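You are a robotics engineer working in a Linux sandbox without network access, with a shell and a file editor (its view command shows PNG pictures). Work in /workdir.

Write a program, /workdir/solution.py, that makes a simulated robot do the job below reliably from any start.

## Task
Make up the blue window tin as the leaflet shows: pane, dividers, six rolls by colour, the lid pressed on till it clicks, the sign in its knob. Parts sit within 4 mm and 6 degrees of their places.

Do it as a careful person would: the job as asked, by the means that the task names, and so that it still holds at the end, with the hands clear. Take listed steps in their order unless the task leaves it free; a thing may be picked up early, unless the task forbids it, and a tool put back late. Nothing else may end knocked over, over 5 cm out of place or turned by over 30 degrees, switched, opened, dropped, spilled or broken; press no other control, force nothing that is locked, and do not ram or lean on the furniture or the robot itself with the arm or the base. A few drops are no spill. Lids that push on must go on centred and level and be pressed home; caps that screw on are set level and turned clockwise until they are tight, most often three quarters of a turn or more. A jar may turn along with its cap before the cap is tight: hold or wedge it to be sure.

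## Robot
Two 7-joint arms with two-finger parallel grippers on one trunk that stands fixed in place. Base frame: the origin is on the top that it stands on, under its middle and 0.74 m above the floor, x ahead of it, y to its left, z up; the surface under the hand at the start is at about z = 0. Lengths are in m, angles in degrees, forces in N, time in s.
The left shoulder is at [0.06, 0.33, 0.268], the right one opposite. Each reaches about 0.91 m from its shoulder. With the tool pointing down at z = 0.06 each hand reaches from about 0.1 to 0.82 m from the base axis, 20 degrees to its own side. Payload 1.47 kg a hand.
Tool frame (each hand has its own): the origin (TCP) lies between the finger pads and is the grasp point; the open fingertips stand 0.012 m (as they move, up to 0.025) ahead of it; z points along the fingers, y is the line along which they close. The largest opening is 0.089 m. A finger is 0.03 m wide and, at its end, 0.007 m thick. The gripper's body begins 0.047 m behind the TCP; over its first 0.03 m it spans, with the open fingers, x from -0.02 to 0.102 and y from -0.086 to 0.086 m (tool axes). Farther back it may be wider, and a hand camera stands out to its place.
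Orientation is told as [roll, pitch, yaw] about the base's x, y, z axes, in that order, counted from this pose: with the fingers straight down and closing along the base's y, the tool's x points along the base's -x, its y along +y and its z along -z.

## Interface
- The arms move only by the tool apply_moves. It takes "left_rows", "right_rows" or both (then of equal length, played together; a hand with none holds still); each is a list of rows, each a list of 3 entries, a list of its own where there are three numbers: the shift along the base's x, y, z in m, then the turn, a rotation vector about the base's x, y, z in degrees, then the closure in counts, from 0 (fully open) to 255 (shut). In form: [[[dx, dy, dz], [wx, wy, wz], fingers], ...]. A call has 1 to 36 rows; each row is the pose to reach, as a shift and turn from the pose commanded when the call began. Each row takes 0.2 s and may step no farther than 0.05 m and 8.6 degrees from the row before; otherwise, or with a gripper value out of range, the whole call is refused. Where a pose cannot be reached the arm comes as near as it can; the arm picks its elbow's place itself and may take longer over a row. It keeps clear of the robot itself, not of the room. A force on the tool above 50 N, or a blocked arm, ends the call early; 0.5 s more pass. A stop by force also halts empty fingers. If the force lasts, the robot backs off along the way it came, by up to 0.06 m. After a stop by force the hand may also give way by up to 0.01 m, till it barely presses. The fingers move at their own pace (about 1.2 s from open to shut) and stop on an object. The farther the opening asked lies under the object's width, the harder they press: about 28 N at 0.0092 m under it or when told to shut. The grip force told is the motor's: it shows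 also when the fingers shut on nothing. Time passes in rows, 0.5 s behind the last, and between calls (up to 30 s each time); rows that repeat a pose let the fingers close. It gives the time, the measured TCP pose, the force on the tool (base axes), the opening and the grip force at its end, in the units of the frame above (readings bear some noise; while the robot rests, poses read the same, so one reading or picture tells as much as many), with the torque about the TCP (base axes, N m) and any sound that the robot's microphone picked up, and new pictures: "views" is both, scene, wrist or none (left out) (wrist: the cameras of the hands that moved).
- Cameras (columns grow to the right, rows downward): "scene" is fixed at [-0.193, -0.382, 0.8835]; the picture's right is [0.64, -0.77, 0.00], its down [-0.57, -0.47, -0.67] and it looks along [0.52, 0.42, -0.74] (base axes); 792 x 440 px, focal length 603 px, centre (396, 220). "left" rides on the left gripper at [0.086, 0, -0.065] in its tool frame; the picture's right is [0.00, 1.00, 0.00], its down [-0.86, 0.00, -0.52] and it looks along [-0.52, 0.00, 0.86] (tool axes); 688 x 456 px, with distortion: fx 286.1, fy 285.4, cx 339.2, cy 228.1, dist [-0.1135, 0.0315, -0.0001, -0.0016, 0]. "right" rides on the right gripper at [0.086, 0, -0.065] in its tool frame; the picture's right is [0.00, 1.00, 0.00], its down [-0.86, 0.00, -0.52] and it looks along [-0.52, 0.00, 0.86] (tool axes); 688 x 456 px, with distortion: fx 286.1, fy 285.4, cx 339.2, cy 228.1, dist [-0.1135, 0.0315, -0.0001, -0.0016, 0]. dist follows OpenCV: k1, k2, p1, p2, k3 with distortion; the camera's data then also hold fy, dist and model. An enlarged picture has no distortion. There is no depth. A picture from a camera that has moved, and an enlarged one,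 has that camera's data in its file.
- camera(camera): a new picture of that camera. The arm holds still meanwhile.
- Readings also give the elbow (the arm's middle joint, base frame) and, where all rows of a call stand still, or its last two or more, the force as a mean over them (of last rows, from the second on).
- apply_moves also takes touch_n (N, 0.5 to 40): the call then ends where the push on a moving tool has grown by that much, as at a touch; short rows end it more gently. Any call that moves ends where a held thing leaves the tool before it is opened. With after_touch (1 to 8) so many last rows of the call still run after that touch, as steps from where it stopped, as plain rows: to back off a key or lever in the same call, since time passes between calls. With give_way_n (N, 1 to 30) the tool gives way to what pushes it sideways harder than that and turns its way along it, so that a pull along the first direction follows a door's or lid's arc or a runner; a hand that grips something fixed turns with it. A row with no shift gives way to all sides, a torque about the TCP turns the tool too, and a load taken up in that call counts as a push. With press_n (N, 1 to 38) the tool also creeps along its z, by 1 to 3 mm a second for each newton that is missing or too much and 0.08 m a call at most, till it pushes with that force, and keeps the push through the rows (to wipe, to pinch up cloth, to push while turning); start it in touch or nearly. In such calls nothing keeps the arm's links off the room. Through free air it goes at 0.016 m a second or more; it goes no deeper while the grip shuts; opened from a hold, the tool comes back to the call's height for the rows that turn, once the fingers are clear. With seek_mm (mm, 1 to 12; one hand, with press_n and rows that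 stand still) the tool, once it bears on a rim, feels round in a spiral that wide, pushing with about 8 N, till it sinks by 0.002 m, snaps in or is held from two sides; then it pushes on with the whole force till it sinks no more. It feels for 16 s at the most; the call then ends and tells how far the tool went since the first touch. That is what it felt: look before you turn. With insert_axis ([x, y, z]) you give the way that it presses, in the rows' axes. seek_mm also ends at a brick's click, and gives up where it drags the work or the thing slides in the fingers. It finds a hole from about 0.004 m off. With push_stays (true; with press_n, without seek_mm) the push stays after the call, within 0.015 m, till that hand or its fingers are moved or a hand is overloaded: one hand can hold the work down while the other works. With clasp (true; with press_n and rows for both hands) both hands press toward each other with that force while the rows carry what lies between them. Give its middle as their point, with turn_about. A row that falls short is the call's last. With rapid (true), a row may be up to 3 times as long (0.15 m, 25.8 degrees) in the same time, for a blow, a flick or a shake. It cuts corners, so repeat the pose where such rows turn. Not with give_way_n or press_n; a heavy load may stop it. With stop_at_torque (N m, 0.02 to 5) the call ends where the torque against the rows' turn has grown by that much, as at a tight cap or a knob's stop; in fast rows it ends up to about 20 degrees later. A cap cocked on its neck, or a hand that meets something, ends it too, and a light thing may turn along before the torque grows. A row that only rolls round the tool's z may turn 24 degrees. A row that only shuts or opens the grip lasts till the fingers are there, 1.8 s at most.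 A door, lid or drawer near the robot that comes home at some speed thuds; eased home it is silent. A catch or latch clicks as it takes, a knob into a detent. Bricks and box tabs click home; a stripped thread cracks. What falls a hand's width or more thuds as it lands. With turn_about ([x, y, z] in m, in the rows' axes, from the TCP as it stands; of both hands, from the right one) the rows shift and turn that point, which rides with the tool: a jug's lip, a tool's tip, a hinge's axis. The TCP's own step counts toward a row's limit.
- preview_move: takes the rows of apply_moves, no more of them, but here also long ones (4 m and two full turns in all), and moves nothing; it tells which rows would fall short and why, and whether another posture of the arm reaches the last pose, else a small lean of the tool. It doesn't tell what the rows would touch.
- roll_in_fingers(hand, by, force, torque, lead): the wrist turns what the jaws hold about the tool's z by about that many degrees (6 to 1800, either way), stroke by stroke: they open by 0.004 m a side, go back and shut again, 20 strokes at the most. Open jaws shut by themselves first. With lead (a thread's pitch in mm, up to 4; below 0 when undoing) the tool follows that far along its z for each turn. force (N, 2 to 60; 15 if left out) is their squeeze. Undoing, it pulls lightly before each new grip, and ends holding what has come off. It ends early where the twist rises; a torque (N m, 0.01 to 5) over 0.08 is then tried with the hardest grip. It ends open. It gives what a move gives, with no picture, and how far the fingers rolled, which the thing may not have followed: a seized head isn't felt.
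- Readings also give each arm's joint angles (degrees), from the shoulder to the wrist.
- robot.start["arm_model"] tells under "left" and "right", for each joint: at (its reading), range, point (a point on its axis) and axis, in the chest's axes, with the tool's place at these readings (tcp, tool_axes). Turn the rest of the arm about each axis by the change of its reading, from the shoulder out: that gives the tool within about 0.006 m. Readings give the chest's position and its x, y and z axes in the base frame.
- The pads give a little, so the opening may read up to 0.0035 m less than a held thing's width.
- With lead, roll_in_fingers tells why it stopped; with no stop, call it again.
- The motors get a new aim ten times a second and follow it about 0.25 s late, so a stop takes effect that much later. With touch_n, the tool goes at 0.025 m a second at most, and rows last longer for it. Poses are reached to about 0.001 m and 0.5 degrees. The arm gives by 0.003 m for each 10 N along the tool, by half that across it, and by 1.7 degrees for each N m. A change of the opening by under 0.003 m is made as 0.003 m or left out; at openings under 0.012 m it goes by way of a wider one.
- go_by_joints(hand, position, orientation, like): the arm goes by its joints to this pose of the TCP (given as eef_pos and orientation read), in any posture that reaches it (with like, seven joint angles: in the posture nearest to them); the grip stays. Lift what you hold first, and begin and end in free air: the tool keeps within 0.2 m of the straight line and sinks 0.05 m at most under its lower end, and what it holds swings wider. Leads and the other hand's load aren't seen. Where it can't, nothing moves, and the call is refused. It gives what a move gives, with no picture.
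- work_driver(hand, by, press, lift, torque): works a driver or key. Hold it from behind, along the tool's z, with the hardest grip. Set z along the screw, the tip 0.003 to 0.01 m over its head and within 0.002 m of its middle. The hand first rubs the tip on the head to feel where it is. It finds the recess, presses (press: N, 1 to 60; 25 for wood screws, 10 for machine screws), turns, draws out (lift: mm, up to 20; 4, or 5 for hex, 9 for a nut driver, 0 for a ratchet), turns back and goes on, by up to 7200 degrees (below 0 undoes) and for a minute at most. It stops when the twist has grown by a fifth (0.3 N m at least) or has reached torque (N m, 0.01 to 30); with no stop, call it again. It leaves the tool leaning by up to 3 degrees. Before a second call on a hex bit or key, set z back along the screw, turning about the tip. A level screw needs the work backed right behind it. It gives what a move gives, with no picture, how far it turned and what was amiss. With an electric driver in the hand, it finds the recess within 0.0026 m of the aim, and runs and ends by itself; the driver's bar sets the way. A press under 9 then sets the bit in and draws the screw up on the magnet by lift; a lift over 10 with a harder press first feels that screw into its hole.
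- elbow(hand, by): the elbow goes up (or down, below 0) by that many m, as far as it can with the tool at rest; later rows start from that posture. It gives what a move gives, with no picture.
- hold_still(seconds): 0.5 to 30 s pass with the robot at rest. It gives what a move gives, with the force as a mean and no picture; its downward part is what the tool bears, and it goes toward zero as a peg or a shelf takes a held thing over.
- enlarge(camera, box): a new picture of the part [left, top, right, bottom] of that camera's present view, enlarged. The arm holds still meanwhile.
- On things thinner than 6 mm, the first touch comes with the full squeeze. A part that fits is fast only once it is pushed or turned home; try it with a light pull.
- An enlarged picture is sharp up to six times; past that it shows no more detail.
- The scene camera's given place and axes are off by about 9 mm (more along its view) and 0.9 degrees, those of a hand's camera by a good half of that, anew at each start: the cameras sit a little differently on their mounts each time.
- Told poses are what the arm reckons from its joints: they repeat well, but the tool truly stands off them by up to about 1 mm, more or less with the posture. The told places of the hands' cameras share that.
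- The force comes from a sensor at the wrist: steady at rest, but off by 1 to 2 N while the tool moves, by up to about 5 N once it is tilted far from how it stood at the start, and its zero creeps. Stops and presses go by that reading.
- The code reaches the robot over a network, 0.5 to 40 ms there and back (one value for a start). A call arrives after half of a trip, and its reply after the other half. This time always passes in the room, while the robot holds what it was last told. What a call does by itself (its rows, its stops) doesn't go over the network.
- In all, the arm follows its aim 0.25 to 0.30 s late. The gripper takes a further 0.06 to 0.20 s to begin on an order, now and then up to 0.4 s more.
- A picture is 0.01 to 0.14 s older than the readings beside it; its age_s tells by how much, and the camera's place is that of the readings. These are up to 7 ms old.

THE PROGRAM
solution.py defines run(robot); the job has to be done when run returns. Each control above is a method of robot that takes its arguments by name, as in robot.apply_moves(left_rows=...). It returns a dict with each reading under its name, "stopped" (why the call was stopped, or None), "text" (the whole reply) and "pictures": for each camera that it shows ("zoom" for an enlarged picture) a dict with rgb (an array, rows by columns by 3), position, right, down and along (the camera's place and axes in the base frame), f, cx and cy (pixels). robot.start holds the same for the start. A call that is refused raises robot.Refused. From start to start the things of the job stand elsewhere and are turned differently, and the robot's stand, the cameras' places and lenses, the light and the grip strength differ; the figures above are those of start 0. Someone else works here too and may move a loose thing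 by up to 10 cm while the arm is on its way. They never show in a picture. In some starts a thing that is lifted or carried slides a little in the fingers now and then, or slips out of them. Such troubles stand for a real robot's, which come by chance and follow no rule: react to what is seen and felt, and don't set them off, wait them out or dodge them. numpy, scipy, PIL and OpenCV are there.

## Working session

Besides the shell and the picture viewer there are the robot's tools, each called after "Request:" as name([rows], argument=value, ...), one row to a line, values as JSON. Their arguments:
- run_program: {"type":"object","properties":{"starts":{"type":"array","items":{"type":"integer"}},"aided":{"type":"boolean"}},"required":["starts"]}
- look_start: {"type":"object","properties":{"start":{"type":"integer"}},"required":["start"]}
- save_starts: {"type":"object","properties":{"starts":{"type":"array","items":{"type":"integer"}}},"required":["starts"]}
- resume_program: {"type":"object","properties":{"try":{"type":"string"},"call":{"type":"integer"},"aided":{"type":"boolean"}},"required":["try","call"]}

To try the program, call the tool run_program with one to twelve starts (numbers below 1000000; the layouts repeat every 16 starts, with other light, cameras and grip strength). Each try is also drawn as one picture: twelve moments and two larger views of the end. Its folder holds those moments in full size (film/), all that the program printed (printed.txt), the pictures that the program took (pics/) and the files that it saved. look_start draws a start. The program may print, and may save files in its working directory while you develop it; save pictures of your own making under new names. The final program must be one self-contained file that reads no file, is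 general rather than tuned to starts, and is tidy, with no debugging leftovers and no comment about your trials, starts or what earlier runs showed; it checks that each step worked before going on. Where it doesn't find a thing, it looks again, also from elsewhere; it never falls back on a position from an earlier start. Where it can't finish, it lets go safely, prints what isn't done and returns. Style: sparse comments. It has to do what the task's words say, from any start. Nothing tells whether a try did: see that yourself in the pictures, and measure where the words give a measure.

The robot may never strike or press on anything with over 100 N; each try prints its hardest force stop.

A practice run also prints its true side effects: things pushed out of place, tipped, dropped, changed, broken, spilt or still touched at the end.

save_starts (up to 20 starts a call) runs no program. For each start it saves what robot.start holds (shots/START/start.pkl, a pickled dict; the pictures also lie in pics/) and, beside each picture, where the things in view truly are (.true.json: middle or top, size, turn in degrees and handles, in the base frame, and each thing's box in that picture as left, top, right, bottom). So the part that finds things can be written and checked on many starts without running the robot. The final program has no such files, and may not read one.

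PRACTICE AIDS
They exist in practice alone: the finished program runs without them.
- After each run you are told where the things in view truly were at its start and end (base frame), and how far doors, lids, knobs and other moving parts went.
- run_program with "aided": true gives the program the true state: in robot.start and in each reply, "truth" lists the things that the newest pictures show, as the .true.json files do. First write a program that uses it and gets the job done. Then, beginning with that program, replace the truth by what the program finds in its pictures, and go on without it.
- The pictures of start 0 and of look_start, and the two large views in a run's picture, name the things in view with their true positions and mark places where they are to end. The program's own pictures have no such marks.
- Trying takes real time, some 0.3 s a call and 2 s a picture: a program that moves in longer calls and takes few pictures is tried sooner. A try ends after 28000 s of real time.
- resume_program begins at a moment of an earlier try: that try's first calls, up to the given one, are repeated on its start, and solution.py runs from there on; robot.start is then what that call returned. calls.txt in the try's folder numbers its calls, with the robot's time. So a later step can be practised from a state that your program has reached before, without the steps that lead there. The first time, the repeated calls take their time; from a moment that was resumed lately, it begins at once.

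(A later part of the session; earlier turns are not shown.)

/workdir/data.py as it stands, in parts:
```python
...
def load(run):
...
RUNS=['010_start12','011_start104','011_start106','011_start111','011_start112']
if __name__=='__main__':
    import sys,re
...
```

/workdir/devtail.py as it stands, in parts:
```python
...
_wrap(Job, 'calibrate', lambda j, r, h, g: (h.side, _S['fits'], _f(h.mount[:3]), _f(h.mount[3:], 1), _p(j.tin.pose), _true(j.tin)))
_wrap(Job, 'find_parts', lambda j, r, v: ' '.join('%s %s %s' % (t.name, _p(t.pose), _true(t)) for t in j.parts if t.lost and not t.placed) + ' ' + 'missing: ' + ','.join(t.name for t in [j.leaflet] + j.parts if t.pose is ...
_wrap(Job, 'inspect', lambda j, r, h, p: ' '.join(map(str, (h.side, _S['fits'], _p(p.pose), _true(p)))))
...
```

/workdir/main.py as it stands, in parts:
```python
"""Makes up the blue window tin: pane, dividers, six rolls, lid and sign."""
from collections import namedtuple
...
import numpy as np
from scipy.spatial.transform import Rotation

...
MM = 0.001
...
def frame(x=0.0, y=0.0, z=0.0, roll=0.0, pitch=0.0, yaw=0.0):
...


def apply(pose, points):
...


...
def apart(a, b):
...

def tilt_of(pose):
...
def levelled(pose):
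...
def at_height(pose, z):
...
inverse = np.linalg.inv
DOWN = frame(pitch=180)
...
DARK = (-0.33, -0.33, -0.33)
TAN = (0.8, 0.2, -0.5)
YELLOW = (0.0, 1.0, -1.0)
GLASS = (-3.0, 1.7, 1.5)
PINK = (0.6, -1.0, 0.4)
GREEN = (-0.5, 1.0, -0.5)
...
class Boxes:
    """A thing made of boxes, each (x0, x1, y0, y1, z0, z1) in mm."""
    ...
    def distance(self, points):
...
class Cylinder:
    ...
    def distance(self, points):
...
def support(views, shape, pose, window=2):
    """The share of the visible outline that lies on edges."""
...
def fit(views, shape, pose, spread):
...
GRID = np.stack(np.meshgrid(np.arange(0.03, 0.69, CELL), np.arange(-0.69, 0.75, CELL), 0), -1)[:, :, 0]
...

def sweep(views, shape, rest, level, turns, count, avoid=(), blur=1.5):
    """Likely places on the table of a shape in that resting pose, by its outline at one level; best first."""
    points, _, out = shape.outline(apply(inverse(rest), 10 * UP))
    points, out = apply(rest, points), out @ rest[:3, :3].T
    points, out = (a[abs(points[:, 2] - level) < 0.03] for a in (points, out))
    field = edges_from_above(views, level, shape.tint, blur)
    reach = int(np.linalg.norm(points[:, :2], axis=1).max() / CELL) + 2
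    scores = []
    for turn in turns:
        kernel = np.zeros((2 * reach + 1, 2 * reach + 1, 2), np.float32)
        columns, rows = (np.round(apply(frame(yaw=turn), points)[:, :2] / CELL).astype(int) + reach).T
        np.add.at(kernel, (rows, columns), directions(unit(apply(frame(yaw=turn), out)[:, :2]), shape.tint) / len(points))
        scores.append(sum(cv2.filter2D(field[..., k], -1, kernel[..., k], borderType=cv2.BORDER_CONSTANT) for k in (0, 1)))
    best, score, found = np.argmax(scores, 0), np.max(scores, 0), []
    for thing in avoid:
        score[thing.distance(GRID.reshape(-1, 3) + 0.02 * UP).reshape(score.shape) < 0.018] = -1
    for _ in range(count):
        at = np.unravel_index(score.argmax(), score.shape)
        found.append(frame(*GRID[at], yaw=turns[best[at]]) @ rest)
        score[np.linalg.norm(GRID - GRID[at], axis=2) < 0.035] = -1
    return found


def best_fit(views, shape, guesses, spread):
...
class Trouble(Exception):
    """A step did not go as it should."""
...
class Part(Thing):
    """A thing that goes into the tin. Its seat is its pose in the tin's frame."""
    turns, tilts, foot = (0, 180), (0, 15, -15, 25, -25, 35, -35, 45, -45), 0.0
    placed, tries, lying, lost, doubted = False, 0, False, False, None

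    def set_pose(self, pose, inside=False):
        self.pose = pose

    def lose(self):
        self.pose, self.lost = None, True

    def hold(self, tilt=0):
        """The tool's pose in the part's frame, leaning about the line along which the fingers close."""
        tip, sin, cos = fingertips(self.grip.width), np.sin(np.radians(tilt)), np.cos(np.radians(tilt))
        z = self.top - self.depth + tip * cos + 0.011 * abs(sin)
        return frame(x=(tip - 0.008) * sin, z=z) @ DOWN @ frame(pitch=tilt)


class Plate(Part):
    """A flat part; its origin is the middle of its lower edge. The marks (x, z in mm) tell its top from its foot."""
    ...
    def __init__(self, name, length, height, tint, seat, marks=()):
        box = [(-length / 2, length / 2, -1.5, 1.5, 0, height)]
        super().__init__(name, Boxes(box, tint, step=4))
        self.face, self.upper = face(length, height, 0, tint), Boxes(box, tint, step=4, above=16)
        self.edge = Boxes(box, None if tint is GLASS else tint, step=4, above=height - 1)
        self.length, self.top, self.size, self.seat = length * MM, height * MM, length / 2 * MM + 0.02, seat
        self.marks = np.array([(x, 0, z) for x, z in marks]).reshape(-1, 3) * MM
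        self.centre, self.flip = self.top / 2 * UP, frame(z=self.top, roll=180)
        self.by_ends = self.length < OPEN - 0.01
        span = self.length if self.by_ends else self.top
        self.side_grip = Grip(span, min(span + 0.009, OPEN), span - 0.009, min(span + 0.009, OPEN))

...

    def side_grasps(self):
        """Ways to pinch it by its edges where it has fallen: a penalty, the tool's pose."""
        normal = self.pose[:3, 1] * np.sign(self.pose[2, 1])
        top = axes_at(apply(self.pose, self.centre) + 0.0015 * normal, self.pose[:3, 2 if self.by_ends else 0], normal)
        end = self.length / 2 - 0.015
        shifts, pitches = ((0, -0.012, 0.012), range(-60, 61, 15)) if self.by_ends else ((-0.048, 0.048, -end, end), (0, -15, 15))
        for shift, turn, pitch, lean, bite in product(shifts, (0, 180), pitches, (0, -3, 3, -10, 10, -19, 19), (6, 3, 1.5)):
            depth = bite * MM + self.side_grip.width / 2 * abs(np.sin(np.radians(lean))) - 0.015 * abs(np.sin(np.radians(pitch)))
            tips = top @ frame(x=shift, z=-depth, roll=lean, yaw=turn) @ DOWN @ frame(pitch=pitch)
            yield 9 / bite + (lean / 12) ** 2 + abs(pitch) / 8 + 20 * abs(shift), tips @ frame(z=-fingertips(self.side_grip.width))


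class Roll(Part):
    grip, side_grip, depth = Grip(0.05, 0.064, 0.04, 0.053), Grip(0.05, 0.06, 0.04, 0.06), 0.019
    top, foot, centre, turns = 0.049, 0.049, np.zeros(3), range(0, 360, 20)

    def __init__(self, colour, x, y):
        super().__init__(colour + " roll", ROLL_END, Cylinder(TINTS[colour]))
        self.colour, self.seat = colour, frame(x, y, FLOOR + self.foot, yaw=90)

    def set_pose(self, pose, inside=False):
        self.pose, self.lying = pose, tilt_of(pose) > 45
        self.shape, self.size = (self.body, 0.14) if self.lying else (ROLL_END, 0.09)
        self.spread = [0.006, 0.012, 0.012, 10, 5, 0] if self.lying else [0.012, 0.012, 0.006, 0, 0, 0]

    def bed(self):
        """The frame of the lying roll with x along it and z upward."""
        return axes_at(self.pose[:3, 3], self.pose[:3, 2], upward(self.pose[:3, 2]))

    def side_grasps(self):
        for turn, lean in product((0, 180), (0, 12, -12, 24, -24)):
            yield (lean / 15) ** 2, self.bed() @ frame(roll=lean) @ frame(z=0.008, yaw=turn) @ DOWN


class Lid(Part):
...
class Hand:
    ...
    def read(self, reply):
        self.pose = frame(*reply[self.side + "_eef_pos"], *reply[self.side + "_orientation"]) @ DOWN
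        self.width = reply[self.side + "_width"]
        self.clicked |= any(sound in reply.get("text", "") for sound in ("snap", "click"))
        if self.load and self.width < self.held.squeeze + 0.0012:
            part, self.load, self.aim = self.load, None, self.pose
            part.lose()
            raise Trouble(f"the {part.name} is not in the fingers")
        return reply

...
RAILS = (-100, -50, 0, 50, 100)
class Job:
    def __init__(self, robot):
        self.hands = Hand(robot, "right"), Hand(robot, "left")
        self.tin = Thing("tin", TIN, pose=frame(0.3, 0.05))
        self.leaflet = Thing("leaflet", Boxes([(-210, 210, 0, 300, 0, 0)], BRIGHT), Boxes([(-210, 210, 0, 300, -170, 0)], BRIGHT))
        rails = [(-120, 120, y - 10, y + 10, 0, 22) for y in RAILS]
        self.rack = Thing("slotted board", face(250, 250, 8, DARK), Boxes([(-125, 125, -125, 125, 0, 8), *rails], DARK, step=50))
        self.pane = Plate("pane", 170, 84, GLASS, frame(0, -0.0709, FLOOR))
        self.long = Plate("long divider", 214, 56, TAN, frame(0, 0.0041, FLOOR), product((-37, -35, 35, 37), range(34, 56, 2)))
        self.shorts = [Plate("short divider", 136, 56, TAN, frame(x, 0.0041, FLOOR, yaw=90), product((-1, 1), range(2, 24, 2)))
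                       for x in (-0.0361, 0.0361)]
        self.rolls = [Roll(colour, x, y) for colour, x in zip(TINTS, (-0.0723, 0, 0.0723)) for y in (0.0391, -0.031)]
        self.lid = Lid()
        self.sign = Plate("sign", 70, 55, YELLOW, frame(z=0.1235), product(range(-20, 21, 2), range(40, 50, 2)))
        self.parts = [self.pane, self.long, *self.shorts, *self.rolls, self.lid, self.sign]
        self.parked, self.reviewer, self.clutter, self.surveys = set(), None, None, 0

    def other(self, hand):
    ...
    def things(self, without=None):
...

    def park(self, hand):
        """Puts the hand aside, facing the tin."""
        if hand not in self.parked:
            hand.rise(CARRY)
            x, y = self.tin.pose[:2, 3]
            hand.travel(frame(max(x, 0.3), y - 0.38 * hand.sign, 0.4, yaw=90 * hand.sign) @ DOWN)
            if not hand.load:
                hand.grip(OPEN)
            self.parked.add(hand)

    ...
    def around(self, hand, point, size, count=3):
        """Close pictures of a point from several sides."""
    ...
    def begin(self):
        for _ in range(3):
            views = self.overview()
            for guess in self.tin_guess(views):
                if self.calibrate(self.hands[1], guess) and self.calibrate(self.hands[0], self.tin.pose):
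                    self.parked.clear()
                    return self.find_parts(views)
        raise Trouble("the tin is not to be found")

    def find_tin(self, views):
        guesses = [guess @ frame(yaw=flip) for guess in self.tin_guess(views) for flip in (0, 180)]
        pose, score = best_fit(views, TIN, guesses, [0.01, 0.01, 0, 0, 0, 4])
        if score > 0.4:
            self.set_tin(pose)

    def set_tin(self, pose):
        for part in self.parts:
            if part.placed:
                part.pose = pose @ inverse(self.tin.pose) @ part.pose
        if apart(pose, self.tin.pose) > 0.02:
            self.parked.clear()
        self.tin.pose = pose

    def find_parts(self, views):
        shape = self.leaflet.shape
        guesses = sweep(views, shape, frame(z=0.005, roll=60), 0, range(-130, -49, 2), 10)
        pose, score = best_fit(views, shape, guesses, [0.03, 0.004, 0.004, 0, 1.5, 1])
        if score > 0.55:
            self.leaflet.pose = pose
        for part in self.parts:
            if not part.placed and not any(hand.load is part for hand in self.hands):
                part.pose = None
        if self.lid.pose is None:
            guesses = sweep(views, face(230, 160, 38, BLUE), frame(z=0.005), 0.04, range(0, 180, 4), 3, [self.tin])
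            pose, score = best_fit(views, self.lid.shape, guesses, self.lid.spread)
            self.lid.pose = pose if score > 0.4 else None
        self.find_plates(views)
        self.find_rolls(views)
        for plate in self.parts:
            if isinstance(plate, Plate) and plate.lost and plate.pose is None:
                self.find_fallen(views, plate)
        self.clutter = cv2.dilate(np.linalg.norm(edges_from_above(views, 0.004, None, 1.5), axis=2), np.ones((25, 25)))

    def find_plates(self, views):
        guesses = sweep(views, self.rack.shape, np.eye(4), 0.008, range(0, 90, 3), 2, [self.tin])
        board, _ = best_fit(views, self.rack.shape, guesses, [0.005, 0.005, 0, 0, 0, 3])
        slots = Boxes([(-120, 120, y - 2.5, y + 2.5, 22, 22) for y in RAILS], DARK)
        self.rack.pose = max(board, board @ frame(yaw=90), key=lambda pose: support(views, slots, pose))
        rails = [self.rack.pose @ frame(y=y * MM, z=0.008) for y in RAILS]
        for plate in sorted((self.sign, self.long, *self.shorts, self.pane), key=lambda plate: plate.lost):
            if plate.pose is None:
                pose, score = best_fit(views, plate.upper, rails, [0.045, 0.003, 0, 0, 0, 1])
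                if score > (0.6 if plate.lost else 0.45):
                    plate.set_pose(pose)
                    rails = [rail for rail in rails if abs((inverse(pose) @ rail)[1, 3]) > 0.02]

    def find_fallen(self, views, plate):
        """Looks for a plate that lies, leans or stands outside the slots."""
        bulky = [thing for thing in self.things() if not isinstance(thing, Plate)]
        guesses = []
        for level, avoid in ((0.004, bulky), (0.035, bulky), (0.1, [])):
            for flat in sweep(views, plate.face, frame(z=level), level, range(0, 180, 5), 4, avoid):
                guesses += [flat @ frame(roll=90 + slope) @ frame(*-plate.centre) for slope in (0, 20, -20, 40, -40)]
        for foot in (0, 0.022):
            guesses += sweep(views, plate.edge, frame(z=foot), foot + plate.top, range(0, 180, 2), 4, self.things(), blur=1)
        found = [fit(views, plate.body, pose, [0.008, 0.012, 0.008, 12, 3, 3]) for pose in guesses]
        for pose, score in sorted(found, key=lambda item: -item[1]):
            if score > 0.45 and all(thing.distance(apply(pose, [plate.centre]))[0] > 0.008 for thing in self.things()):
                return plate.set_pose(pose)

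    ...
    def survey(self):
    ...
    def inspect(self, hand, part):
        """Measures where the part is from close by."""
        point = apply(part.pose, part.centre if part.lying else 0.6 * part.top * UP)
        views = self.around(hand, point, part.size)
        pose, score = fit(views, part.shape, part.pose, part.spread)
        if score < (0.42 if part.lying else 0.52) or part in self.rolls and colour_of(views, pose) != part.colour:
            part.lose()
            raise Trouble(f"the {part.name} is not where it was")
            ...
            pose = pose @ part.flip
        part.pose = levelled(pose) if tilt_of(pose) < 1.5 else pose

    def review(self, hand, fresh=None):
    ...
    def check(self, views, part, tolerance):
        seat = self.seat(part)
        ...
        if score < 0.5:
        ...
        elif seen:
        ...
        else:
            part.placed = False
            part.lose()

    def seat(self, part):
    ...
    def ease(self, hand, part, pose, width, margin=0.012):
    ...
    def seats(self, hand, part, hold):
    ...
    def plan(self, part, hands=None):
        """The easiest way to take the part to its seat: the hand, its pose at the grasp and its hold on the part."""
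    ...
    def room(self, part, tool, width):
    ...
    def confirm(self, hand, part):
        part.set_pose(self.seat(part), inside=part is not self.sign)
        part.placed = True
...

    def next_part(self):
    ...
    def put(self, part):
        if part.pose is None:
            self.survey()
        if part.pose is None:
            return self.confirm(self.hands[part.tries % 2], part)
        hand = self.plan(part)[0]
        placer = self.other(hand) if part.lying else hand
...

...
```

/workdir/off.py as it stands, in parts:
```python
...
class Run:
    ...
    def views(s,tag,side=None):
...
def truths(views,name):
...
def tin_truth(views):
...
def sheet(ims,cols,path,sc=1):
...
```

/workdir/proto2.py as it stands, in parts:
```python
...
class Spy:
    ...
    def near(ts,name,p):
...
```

View /workdir/v/a.png

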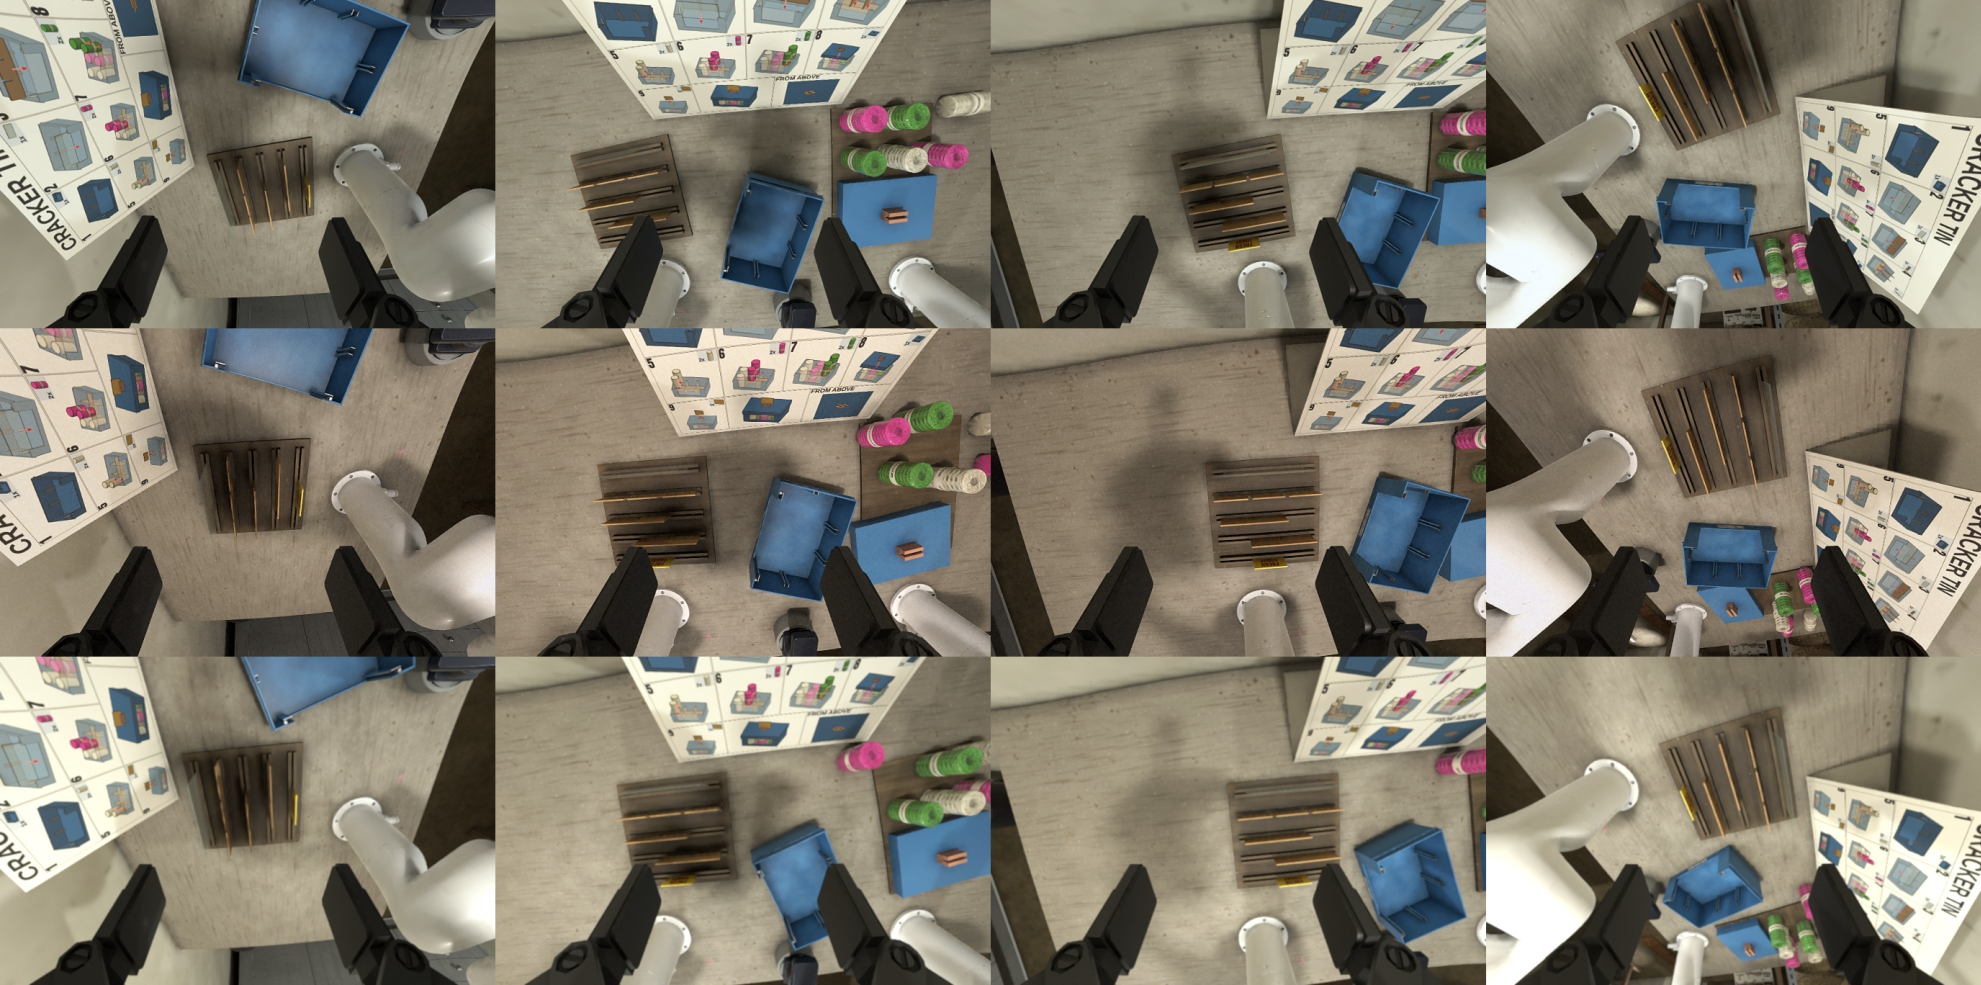

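```bash
cd /workdir && cat > t24.py <<'E'
from off import *
import main,glob,sys,itertools
class Rob: start=pickle.load(open('shots/0/start.pkl','rb'))
key={'pane':'pane','long divider':'long','short divider':'short','sign':'sign'}
OLD=(-1,1.6,-.6)
for r in sorted(glob.glob('runs/01[79]*'))[int(sys.argv[1])::2]:
    R=Run(r[5:]); m=R.m
    g=[list(g) for t,g in itertools.groupby(m,key=lambda e:e['tag']) if 'overview' in t][0]
    R.m=g; V=R.views(''); j=Job(Rob); j.tin.pose=tin_truth(V)
    guesses = sweep(V, j.rack.shape, np.eye(4), 0.008, range(0, 90, 3), 2, [j.tin])
    board, _ = best_fit(V, j.rack.shape, guesses, [0.005, 0.005, 0, 0, 0, 3])
    slots = Boxes([(-120, 120, y - 2.5, y + 2.5, 22, 22) for y in RAILS], DARK)
    rack = max(board, board @ frame(yaw=90), key=lambda pose: support(V, slots, pose))
    rails = sorted([rack @ frame(y=y * MM, z=0.008) for y in RAILS],key=lambda p:-p[0,3])
    print(r[-3:])
    for p,tint in ((j.pane,GLASS),(j.long,TAN),(j.shorts[0],TAN),(j.sign,OLD),(j.sign,YELLOW)):
        L,H=p.length*1000,p.top*1000; o=[]
        for shape in (Boxes([(-L/2,L/2,-1.5,1.5,14,H)],tint,step=4),Boxes([(-L/2,L/2,-1.5,1.5,0,H)],tint,step=4,above=16)):
            stub=Boxes([(-12,12,-1.5,1.5,0,H)],tint,step=2,above=H-1)
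            for rail in rails:
                pose,s=fit(V,shape,rail,[0.045,0.003,0,0,0,1])
                b=max(support(V,stub,pose@frame(x=sd*(p.length/2+.017))) for sd in (-1,1))
                o.append('%2.0f/%2.0f'%(100*s,100*b))
            o.append(' | ')
        print('  %6s'%key[p.name],*o,flush=True)
E
(python3 t24.py 0 > o0.txt &  python3 t24.py 1 > o1.txt; wait); cat o0.txt o1.txt
```

```text
214
    pane 70/21 32/30 44/30 30/22 29/11  |  84/21 28/30 38/26 20/10  7/14  | 
    long 44/ 8 87/20 64/13 66/ 8 43/ 4  |  26/11 82/19 53/16 57/19 37/ 4  | 
   short 43/27 84/65 78/16 74/19 64/23  |  34/27 80/66 80/16 82/19 56/ 3  | 
    sign 21/10 11/11  8/ 4 10/ 6 80/15  |  15/ 8 13/11 10/ 6 13/14 84/15  | 
    sign 18/21 72/78 65/62 75/77 90/30  |  20/17 73/78 66/62 70/78 87/36  | 
216
    pane 69/25 29/31 35/26 36/25 35/13  |  72/25 31/36 32/34 22/16 15/12  | 
    long 46/14 84/25 55/ 8 65/10 41/ 9  |  17/ 8 74/24 46/22 55/15 39/20  | 
   short 45/25 80/63 80/16 78/15 61/21  |  30/25 69/60 71/22 84/15 52/21  | 
    sign 19/ 6 17/14 15/15 14/11 69/ 9  |  16/12 19/14 17/16 14/11 77/ 8  | 
    sign 19/28 49/68 56/66 68/68 75/25  |  25/31 61/69 58/65 65/62 80/18  | 
219
    pane 54/ 5 27/10 29/24 38/16 39/30  |  58/ 4 27/17 28/40 29/29 18/28  | 
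    long 45/27 80/20 60/12 55/ 7 45/ 4  |  40/27 86/21 58/ 6 49/ 9 35/ 5  | 
   short 40/40 75/83 72/24 67/10 55/ 6  |  39/34 78/83 77/24 73/ 9 46/ 4  | 
    sign 16/10 16/19 10/ 6 16/23 70/ 6  |  16/13 19/19 16/15 20/22 72/ 7  | 
    sign 15/15 65/77 64/79 71/64 71/ 8  |  17/16 67/71 68/66 62/64 67/16  | 
300
    pane 59/18 33/15 38/18 32/11 25/ 8  |  70/14 28/15 32/21 30/19 13/12  | 
    long 35/ 5 69/19 46/16 45/ 5 32/ 4  |  17/ 7 61/18 40/ 6 40/15 31/ 6  | 
   short 39/23 68/53 53/17 52/16 51/ 5  |  28/21 59/41 58/18 60/16 40/ 4  | 
    sign 21/17 17/23 18/19 13/10 59/13  |  19/19 21/23 22/18 17/20 68/12  | 
    sign 24/29 55/48 68/54 57/82 76/24  |  28/28 52/80 72/54 52/82 66/24  | 
302
    pane 71/24 35/21 38/29 36/31 27/13  |  61/23 33/23 32/31 32/22 13/10  | 
    long 44/10 82/21 58/17 58/19 43/ 1  |  24/ 9 73/23 51/17 60/23 46/13  | 
   short 43/36 81/42 72/16 69/22 58/33  |  27/36 74/61 74/16 83/23 59/ 4  | 
    sign 17/ 8 13/10 10/10 11/16 67/ 8  |  14/10 12/ 8  9/11 13/ 9 86/10  | 
    sign 16/15 50/70 67/76 58/79 70/26  |  19/14 55/54 67/75 65/79 79/26  | 
304
    pane 75/11 34/31 44/25 31/34 35/ 8  |  75/13 28/34 29/19 16/21 14/18  | 
    long 49/17 76/10 50/30 59/15 41/ 6  |  29/23 73/10 45/19 59/13 44/29  | 
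   short 45/34 77/51 73/19 78/15 60/15  |  21/22 73/53 79/20 83/15 57/20  | 
    sign 18/ 5  8/ 6 10/ 8 10/10 66/13  |  14/ 7  8/ 9 12/ 6 10/ 5 67/ 5  | 
    sign 10/25 45/67 51/73 65/58 81/17  |  21/21 54/73 60/73 62/58 89/17  | 
306
    pane 75/34 37/35 34/30 35/ 6 25/11  |  73/33 37/38 27/46 24/26 14/ 6  | 
    long 49/15 71/18 60/14 44/ 5 36/ 2  |  33/11 68/18 60/ 7 55/10 47/ 4  | 
   short 53/24 69/52 69/23 59/19 62/ 5  |  39/39 66/52 84/24 82/18 54/ 2  | 
    sign 23/11 13/11 12/ 7 11/10 80/ 4  |  19/11 10/10 11/10 13/ 9 90/ 5  | 
    sign 14/15 57/54 74/71 64/66 90/17  |  18/19 57/62 75/49 64/82 85/21  | 
215
    pane 69/15 40/18 40/45 29/25 29/20  |  74/11 27/29 36/41 19/20 17/24  | 
    long 41/15 58/10 51/22 57/15 41/11  |  15/16 75/10 47/ 5 49/31 46/37  | 
   short 30/10 61/62 54/12 65/26 56/32  |  15/11 76/62 64/13 65/31 51/49  | 
    sign 21/ 9 15/12 20/14 21/11 55/25  |  18/ 9 14/11 20/11 20/15 73/36  | 
    sign  9/15 51/42 50/43 64/58 60/41  |  13/13 57/58 54/50 63/76 76/41  | 
217
    pane 74/20 45/29 33/25 38/33 27/ 8  |  72/25 37/36 29/28 36/21 14/20  | 
    long 42/20 65/14 47/23 54/11 40/13  |  25/19 69/13 41/23 50/10 34/ 5  | 
   short 38/23 61/63 67/23 63/18 53/13  |  33/29 64/63 64/23 66/12 46/ 3  | 
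    sign 22/12 16/15 17/23 21/24 62/ 7  |  21/12 15/10 17/22 22/26 71/ 7  | 
    sign 26/13 41/71 55/42 73/72 70/15  |  22/19 56/68 59/44 72/71 68/16  | 
221
    pane 83/10 37/22 36/14 31/22 35/16  |  80/10 32/36 26/ 4 28/19 22/33  | 
    long 30/ 4 77/ 9 58/14 51/10 48/19  |   9/ 7 86/ 9 42/28 39/11 38/19  | 
   short 28/ 9 71/74 66/24 68/26 61/35  |   9/ 7 82/74 64/23 71/38 51/32  | 
    sign 22/ 5 12/ 8 13/ 9 10/ 9 66/25  |  16/ 5 10/ 7 13/ 9 11/12 76/24  | 
    sign 10/13 44/31 46/44 49/69 68/12  |  12/16 54/58 54/51 51/70 72/26  | 
301
    pane 76/12 42/43 38/12 34/22 29/10  |  76/12 32/17 31/24 30/15 27/30  | 
    long 26/ 6 73/10 51/17 49/19 48/24  |  10/ 9 86/ 9 43/34 37/18 36/18  | 
   short 27/12 69/75 68/21 62/22 59/36  |  10/10 81/76 70/36 70/31 48/18  | 
    sign 18/ 6 13/ 9 11/11 14/ 9 58/28  |  14/ 7 11/ 9 12/10 14/16 65/27  | 
    sign 14/15 49/44 46/49 52/53 74/31  |  13/15 49/60 49/49 64/64 70/29  | 
303
    pane 79/17 29/20 28/18 28/21 25/14  |  76/17 27/12 21/18 29/21 18/13  | 
    long 29/15 64/ 5 48/19 47/ 8 36/36  |  16/13 68/ 5 45/20 43/10 30/13  | 
   short 28/13 59/58 63/ 6 56/13 47/36  |  18/11 66/58 61/ 6 66/13 36/17  | 
    sign 20/ 8 13/11 12/ 7 12/ 8 59/18  |  17/ 8 14/12 12/ 8 10/ 7 65/19  | 
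    sign 16/18 47/52 51/34 53/28 72/30  |  13/16 47/55 42/43 54/51 72/34  | 
305
    pane 80/31 43/22 38/19 35/22 31/ 9  |  82/30 21/23 31/29 26/36 13/10  | 
    long 44/17 74/ 6 55/15 53/17 45/16  |  27/19 78/ 6 61/12 58/23 44/18  | 
   short 47/18 71/62 73/22 70/25 62/34  |  33/20 75/62 75/21 76/25 61/ 9  | 
    sign 23/ 6 20/14 16/14 20/26 76/17  |  17/14 19/15 20/16 24/25 85/16  | 
    sign 13/10 65/74 60/74 69/84 84/29  |  17/20 63/66 70/76 67/80 80/26  | 
307
    pane 83/25 43/24 37/30 38/35 24/ 7  |  84/25 35/26 28/26 24/25  7/ 7  | 
    long 45/10 83/18 59/15 62/20 42/ 5  |  30/ 6 57/19 47/15 65/32 35/ 4  | 
   short 48/24 79/44 70/15 74/18 62/12  |  33/29 63/41 67/15 84/17 55/11  | 
    sign 21/11  9/11 12/ 7 13/16 74/ 4  |  19/12 10/12 14/11 13/18 77/ 3  | 
    sign 18/20 58/69 63/77 66/80 69/26  |  23/21 60/66 68/77 71/80 80/27  | 
```

```bash
cd /workdir && python3 - <<'E'
s=open('main.py').read()
def rep(a,b):
    global s
    assert s.count(a)==1,(s.count(a),a)
    s=s.replace(a,b)
rep("from scipy.spatial.transform import Rotation","from scipy.optimize import linear_sum_assignment\nfrom scipy.spatial.transform import Rotation")
rep("YELLOW = (0.0, 1.0, -1.0)\n","YELLOW = (0.0, 1.0, -1.0)\nYELLOW_ON_TAN = (-1.0, 1.6, -0.6)\n")
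rep('''    placed, tries, lying, lost, doubted = False, 0, False, False, None
''','''    placed, tries, lying, lost_at, doubted = False, 0, False, None, None
''')
rep('''    def lose(self):
        self.pose, self.lost = None, True
''','''    def lose(self, near):
        self.pose, self.lost_at = None, near
''')
rep('''        self.edge = Boxes(box, None if tint is GLASS else tint, step=4, above=height - 1)
''','''        self.edge = Boxes(box, None if tint is GLASS else tint, step=4, above=height - 1)
        self.stub = Boxes([(-12, 12, -1.5, 1.5, 0, height)], tint, step=2, above=height - 1)
''')
rep('''    def side_grasps(self):
        """Ways to pinch''','''    def fit_in_slot(self, views, slot):
        """Its best pose along the slot, and a score that falls where the upper edge runs on past its ends."""
        pose, score = best_fit(views, self.upper, [slot @ frame(x) for x in (-0.025, 0.025)], [0.03, 0.003, 0, 0, 0, 1])
        beyond = max(support(views, self.stub, pose @ frame(side * (self.length / 2 + 0.017))) for side in (-1, 1))
        return pose, score - max(beyond - 0.35, 0)

    def side_grasps(self):
        """Ways to pinch''')
rep('''class Roll(Part):''','''class Sign(Plate):
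    def __init__(self):
        super().__init__("sign", 70, 55, YELLOW, frame(z=0.1235), product(range(-20, 21, 2), range(40, 50, 2)))
        self.on_lid, self.upper = self.upper, Boxes([(-35, 35, -1.5, 1.5, 0, 55)], YELLOW_ON_TAN, step=4, above=16)

    def set_pose(self, pose, inside=False):
        super().set_pose(pose)
        if inside:
            self.shape = self.on_lid


class Roll(Part):''')
rep('''        self.lid = Lid()
        self.sign = Plate("sign", 70, 55, YELLOW, frame(z=0.1235), product(range(-20, 21, 2), range(40, 50, 2)))
''','''        self.lid, self.sign = Lid(), Sign()
''')
rep("            part.lose()\n            raise Trouble(f\"the {part.name} is not in the fingers\")","            part.lose(self.pose)\n            raise Trouble(f\"the {part.name} is not in the fingers\")")
rep("            part.lose()\n            raise Trouble(f\"the {part.name} is not where it was\")","            part.lose(part.pose)\n            raise Trouble(f\"the {part.name} is not where it was\")")
rep("            part.placed = False\n            part.lose()","            part.placed = False\n            part.lose(seat)")
rep("inside=part is not self.sign)","inside=True)")
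rep('''        rails = [self.rack.pose @ frame(y=y * MM, z=0.008) for y in RAILS]
        for plate in sorted((self.sign, self.long, *self.shorts, self.pane), key=lambda plate: plate.lost):
            if plate.pose is None:
                pose, score = best_fit(views, plate.upper, rails, [0.045, 0.003, 0, 0, 0, 1])
                if score > (0.6 if plate.lost else 0.45):
                    plate.set_pose(pose)
                    rails = [rail for rail in rails if abs((inverse(pose) @ rail)[1, 3]) > 0.02]
''','''        plates = self.missing(Plate)
        found = [[plate.fit_in_slot(views, self.rack.pose @ frame(y=y * MM, z=0.008)) for y in RAILS] for plate in plates]
        scores = np.array([[score for _, score in row] for row in found]).reshape(-1, len(RAILS))
        for k, slot in zip(*linear_sum_assignment(np.maximum(scores, 0.45), maximize=True)):
            if scores[k, slot] > (0.45 if plates[k].lost_at is None else 0.55):
                plates[k].set_pose(found[k][slot][0])
''')
rep('''        for plate in self.parts:
            if isinstance(plate, Plate) and plate.lost and plate.pose is None:
                self.find_fallen(views, plate)
''','''        for plate in self.missing(Plate):
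            self.find_fallen(views, plate)
''')
rep('''    def park(self, hand):''','''    def missing(self, kind):
        held = [hand.load for hand in self.hands]
        return [part for part in self.parts if isinstance(part, kind) and part.pose is None and part not in held]

    def park(self, hand):''')
open('main.py','w').write(s)
E
sed -i 's/if t.lost and not t.placed/if t.lost_at is not None and not t.placed/' devtail.py
cat > t22.py <<'E'
from off import *
import main,glob,sys,itertools
class Rob: start=pickle.load(open('shots/0/start.pkl','rb'))
key={'pane':'pane','long divider':'long','short divider':'short','sign':'sign'}
for r in sorted(glob.glob('runs/01[79]*'))[int(sys.argv[1])::2]:
    R=Run(r[5:]); m=R.m
    groups=[list(g) for t,g in itertools.groupby(m,key=lambda e:e['tag']) if 'overview' in t]
    for g in groups[:1]+groups[1:][-1:]:
        R.m=g; V=R.views(''); j=Job(Rob); j.tin.pose=tin_truth(V); t0=time.time()
        plates=[p for p in j.parts if isinstance(p,Plate)]; used=[]
        for p in plates:
            T=[t for t in truths(V,key[p.name]) if not any(t is u for u in used)]
            if g is not groups[0]:
                if not T or np.linalg.norm(T[0]['centre'][:2]-j.tin.pose[:2,3])<.09: p.placed=True; p.set_pose(j.seat(p),True)
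                else:
                    if T[0]['tilt']>7 or abs(T[0]['foot_top_z'][0]-.008)>.003: p.lost_at=frame(*T[0]['centre'])@frame(.04,.03)
                    used.append(T[0])
        j.find_parts(V); o=[]
        for p in plates:
            if p.placed: continue
            T=truths(V,key[p.name])
            e=None if p.pose is None else min(int(1000*np.linalg.norm(apply(p.pose,p.centre)-t['centre'])) for t in T)
            o.append(f"{key[p.name]}{'*'*(p.lost_at is not None)}={e}")
        print(r[-3:],*o,'%.0fs'%(time.time()-t0),flush=True)
E
(python3 t22.py 0 > o0.txt &  python3 t22.py 1 > o1.txt; wait); cat o0.txt o1.txt
```

```text
214 pane=0 long=1 short=1 short=1 sign=1 17s
216 pane=2 long=2 short=1 short=2 sign=1 20s
219 pane=0 long=0 short=0 short=0 sign=0 21s
300 pane=2 long=1 short=1 short=0 sign=0 23s
300 pane*=373 long*=1 short=1 short*=1 sign=1 74s
302 pane=0 long=1 short=1 short=2 sign=1 18s
302 pane*=0 long*=1 short*=1 short*=100 sign*=312 93s
304 pane=0 long=1 short=1 short=0 sign=2 21s
304 pane*=1 long=1 short=1 short=2 sign*=3 52s
306 pane=2 long=1 short=1 short=1 sign=1 17s
306 pane*=0 long=1 short=1 short=0 sign*=3 51s
215 pane=1 long=2 short=0 short=2 sign=2 16s
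215 sign*=4 38s
217 pane=1 long=0 short=3 short=0 sign=3 17s
217 sign=3 17s
221 pane=1 long=2 short=0 short=2 sign=2 19s
301 pane=1 long=1 short=0 short=0 sign=1 21s
301 pane*=233 long*=1 short=1 short=1 sign*=4 61s
303 pane=1 long=1 short=0 short=0 sign=2 21s
303 pane*=282 long*=1 short=1 short=50 sign*=25 75s
305 pane=0 long=0 short=0 short=0 sign=2 16s
305 pane*=286 long*=2 short=22 short*=0 sign*=3 80s
307 pane=1 long=0 short=1 short=1 sign=0 19s
307 pane*=250 long=0 short=1 short=9 sign*=5 35s
```

```bash
cd /workdir && cat > t23.py <<'E'
from off import *
import glob,itertools
ims=[]
for r in ['019_start300','019_start303','019_start307']:
    R=Run(r); V=R.views('fallen:0:0')
    ims+=[v.picture['rgb'] for v in V]
sheet(ims,3,'v/a.png',0.6)
E
python3 t23.py
```

```text
(no output)
```

View /workdir/v/a.png

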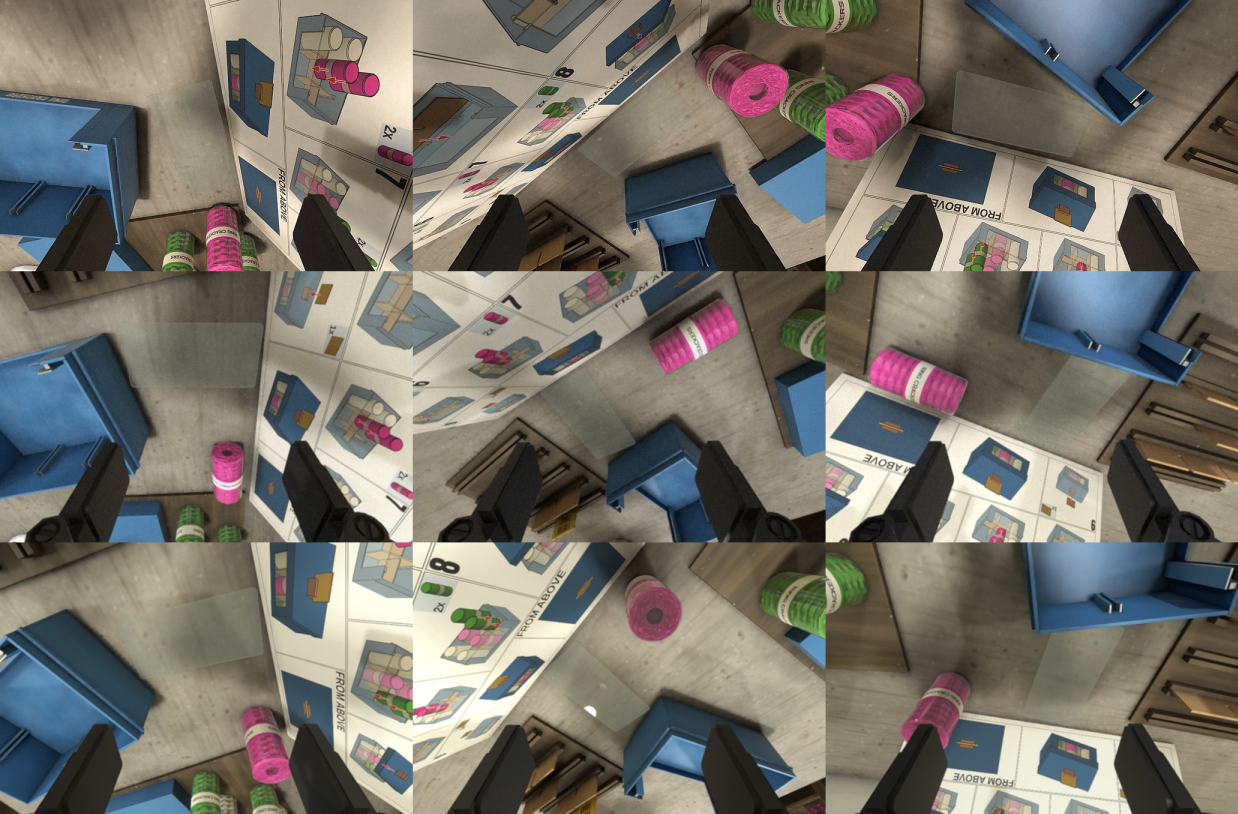

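```bash
cd /workdir && cat > t25.py <<'E'
from off import *
import main,glob,sys,itertools
class Rob: start=pickle.load(open('shots/0/start.pkl','rb'))
key={'pane':'pane','long divider':'long','short divider':'short','sign':'sign'}
for r in sorted(glob.glob('runs/019*'))[int(sys.argv[1])::2]:
    R=Run(r[5:]); m=R.m
    G=[(t,list(g)) for t,g in itertools.groupby(m,key=lambda e:e['tag'])]
    R.m=[g for t,g in G if 'overview' in t][0]; V=R.views(''); j=Job(Rob); j.tin.pose=tin_truth(V); j.find_parts(V); o=[]
    for k,p in enumerate([j.pane,j.long,*sorted(j.shorts,key=lambda p:apart(p.pose,j.long.pose)),j.sign]):
        g=[g for t,g in G if 'fallen:%d'%k in t]
        if not g: continue
        R.m=g[-1]; V=R.views(''); t0=time.time()
        c=np.mean([v.told[:3,3]-v.told[:3,2]*(v.told[2,3]-.02)/v.told[2,2] for v in V],0)
        T=min(truths(V,key[p.name]),key=lambda t:np.linalg.norm(t['centre']-c))
        p.lose(frame(*c)); j.find_fallen(V,p)
        e=None if p.pose is None else int(1000*np.linalg.norm(apply(p.pose,p.centre)-T['centre']))
        o.append(f"{key[p.name]}(t{T['tilt']:.0f} d{100*np.linalg.norm((T['centre']-c)[:2]):.0f})={e}"+('' if e is None else '/%.2f'%support(V,p.body,p.pose)))
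    print(r[-3:],*o,flush=True)
E
python3 - <<'E'
s=open('/workdir/main.py').read()
def rep(a,b):
    global s
    assert s.count(a)==1,(s.count(a),a)
    s=s.replace(a,b)
rep("def sweep(views, shape, rest, level, turns, count, avoid=(), blur=1.5):","def sweep(views, shape, rest, level, turns, count, avoid=(), blur=1.5, near=None):")
rep("""    for _ in range(count):
        at = np.unravel""","""    if near is not None:
        score *= np.clip(1.5 - np.linalg.norm(GRID[..., :2] - near[:2, 3], axis=2) / 0.2, 0.3, 1)
    for _ in range(count):
        at = np.unravel""")
rep("range(0, 180, 5), 4, avoid):","range(0, 180, 5), 4, avoid, near=plate.lost_at):")
rep("4, self.things(), blur=1)\n        found","4, self.things(), 1, plate.lost_at)\n        found")
open('/workdir/main.py','w').write(s)
E
(python3 t25.py 0 > o0.txt &  python3 t25.py 1 > o1.txt; wait); cat o0.txt o1.txt
```

```text
300 pane(t90 d3)=1/0.93 long(t87 d3)=1/0.95 short(t70 d3)=0/0.81
302 pane(t90 d4)=0/0.88 long(t90 d3)=1/0.88 short(t1 d0)=1/0.76 short(t69 d3)=0/0.77 sign(t99 d4)=2/0.72
304 pane(t50 d3)=0/0.95 sign(t72 d2)=4/0.65
306 pane(t87 d4)=0/0.95 sign(t116 d3)=1/0.89
301 pane(t90 d5)=0/0.87 long(t90 d3)=0/0.97 sign(t115 d3)=1/0.80
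303 pane(t90 d6)=0/0.86 long(t70 d3)=0/0.78 sign(t0 d0)=1/0.86
305 pane(t75 d2)=0/0.79 long(t0 d0)=0/0.76 short(t70 d3)=0/0.82 sign(t57 d2)=2/0.75
307 pane(t90 d5)=0/0.87 sign(t72 d3)=3/0.69
```

```bash
cd /workdir && python3 - <<'E'
s=open('/workdir/main.py').read()
def rep(a,b):
    global s
    assert s.count(a)==1,(s.count(a),a)
    s=s.replace(a,b)
rep("""        for plate in self.missing(Plate):
            self.find_fallen(views, plate)
""","")
rep("""        self.pose, self.lost_at = None, near
""","""        self.pose = None
        if self.lost_at is None:
            self.lost_at = near
""")
rep("def find_fallen(self, views, plate):","def find_fallen(self, views, plate, least):")
rep("if score > 0.45 and all(thing.distance(apply(pose, [plate.centre]))","if score > least and all(thing.distance(apply(pose, [plate.centre]))")
rep("""        self.find_parts(views)
        self.reviewer = None
""","""        self.find_parts(views)
        self.reviewer = None
        return views

    def find_again(self, part):
        \"\"\"Looks over the table, then closely where the part was lost, then in the tin.\"\"\"
        views = self.survey()
        if part in self.missing(Plate):
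            part.lose(self.rack.pose)
            point = at_height(part.lost_at, 0.02)[:3, 3]
            self.find_fallen(self.around(self.hands[int(point[1] > 0)], point, 0.25), part, 0.58)
        if part.pose is None:
            self.confirm(self.hands[part.tries % 2], part)
        if part in self.missing(Plate):
            self.find_fallen(views, part, 0.45)
""")
rep("""        if part.pose is None:
            self.survey()
        if part.pose is None:
            return self.confirm(self.hands[part.tries % 2], part)
        hand = self.plan""","""        if part.pose is None:
            self.find_again(part)
            if part is not self.next_part() or part.pose is None:
                return
        hand = self.plan""")
rep("""        part.pose = levelled(pose) if tilt_of(pose) < 1.5 else pose
""","""        part.pose, part.lost_at = levelled(pose) if tilt_of(pose) < 1.5 else pose, None
""")
open('/workdir/main.py','w').write(s)
E
cat > t13.py <<'E'
from off import *
import json,glob,sys
def setup(k):
    class R: start=pickle.load(open(f'shots/{k}/start.pkl','rb'))
    T=[]
    for f in glob.glob(f'shots/{k}/pics/*.true.json'):
        for t in json.load(open(f))['things']:
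            if not any(o['name']==t['name'] and o['centre']==t['centre'] for o in T): T.append(t)
    j=Job(R); g=lambda n:[t for t in T if n in t['name']]
    t=g('window tin')[0]; j.tin.pose=frame(*t['centre'][:2],0,yaw=t['yaw'])@frame(y=-.0015)
    t=g('leaflet')[0]; j.leaflet.pose=frame(*t['centre'][:2],.005,yaw=t['yaw'])@frame(y=-.0974,roll=60)
    t=g('slotted')[0]; j.rack.pose=frame(*t['centre'][:2],0,yaw=t['yaw'])
    for p in j.parts:
        c=g(p.name.replace(' roll',' cracker'))
        if not c: continue
        t=c[0]; T.remove(t)
        if isinstance(p,Roll): p.set_pose(frame(*t['centre'],pitch=t['tilt'],yaw=t['yaw']+90) if t['tilt'] else frame(*t['centre']))
        else: p.set_pose(frame(*t['centre'],yaw=t['yaw'])@frame(z=-p.top/2))
    return j
if __name__=='__main__':
  for k in range(int(sys.argv[1]),16,2):
    j=setup(k); o=[]; t0=time.time()
    for p in j.parts:
        if p.pose is None: o.append('?'); continue
        try:
            h,tool,hold=j.plan(p); w=(p.side_grip if p.lying else p.grip).opening; c1=j.ease(h,p,tool,w); s=h.side[0]+('L' if p.lying else ''); room=j.room(p,tool,w)
            if p.lying: h=j.other(h); hold=p.hold(); p.set_pose(p.seat)
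            c2,seat=j.seats(h,p,hold)[0]; tl=tilt_of(tool@DOWN); o.append('%s%s:%.0f/%.0f%s'%(s,'t%.0f'%tl if tl>1 else '',c1,c2,'(%.0f)'%(room*1000) if room<.008 else '')); p.pose=seat; p.placed=True
        except Trouble as e: o.append('X')
    print(k,*o,'%.0fs'%(time.time()-t0))
E
(python3 t13.py 0 > o0.txt &  python3 t13.py 1 > o1.txt; wait); cat o0.txt o1.txt
```

```text
0 l:1/0 l:1/0 l:0/10 l:1/10 r:0/1 r:1/1 rL:1/1 r:1/1 r:1/1 r:1/1 r:0/1 l:0/0 1s
2 l:1/1 l:1/0 lt15:0/9 l:0/10 r:0/3 r:1/1 r:0/1 r:1/1 r:1/1 r:1/1 rt15:0/1 lt25:0/0 1s
4 l:1/1 l:1/1 lt15:0/10 l:0/10 r:0/1 rL:1/1 r:1/1 r:1/0 r:0/1 r:1/1 rt15:0/0 lt35:0/1 1s
6 l:1/0 l:0/1 lt15:2/10 l:0/10 r:0/1 r:1/1 r:0/1 r:1/1 r:0/1 r:1/1 rt25:0/1 lt25:1/1(7) 1s
8 l:1/1 l:1/1 l:0/10 l:1/10 r:1/0 rLt12:3/22 r:1/0 r:1/0 r:1/1 r:1/1 r:0/0 l:0/1 1s
10 l:1/0 l:1/0 l:0/10 l:1/9 r:1/1 rLt24:26/1(-13) r:0/1 r:1/1 lt15:1/0 rL:1/0 r:0/1 l:0/0 2s
12 l:1/0 l:1/1 lt15:0/10 l:0/10 r:0/1 rL:1/1 rL:1/1 r:1/1 r:1/1 r:1/1 rt15:0/1 lt35:0/1 1s
14 l:1/0 l:1/0 l:0/10 l:0/9 r:1/1 r:1/1 r:0/1 r:1/1 r:1/1 rt15:1/3 r:0/1 l:0/0 1sTraceback (most recent call last):
  File "/workdir/t13.py", line 22, in <module>
    j=setup(k); o=[]; t0=time.time()
  File "/workdir/t13.py", line 12, in setup
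    t=g('slotted')[0]; j.rack.pose=frame(*t['centre'][:2],0,yaw=t['yaw'])
      ~~~~~~~~~~~~^^^
IndexError: list index out of range
```

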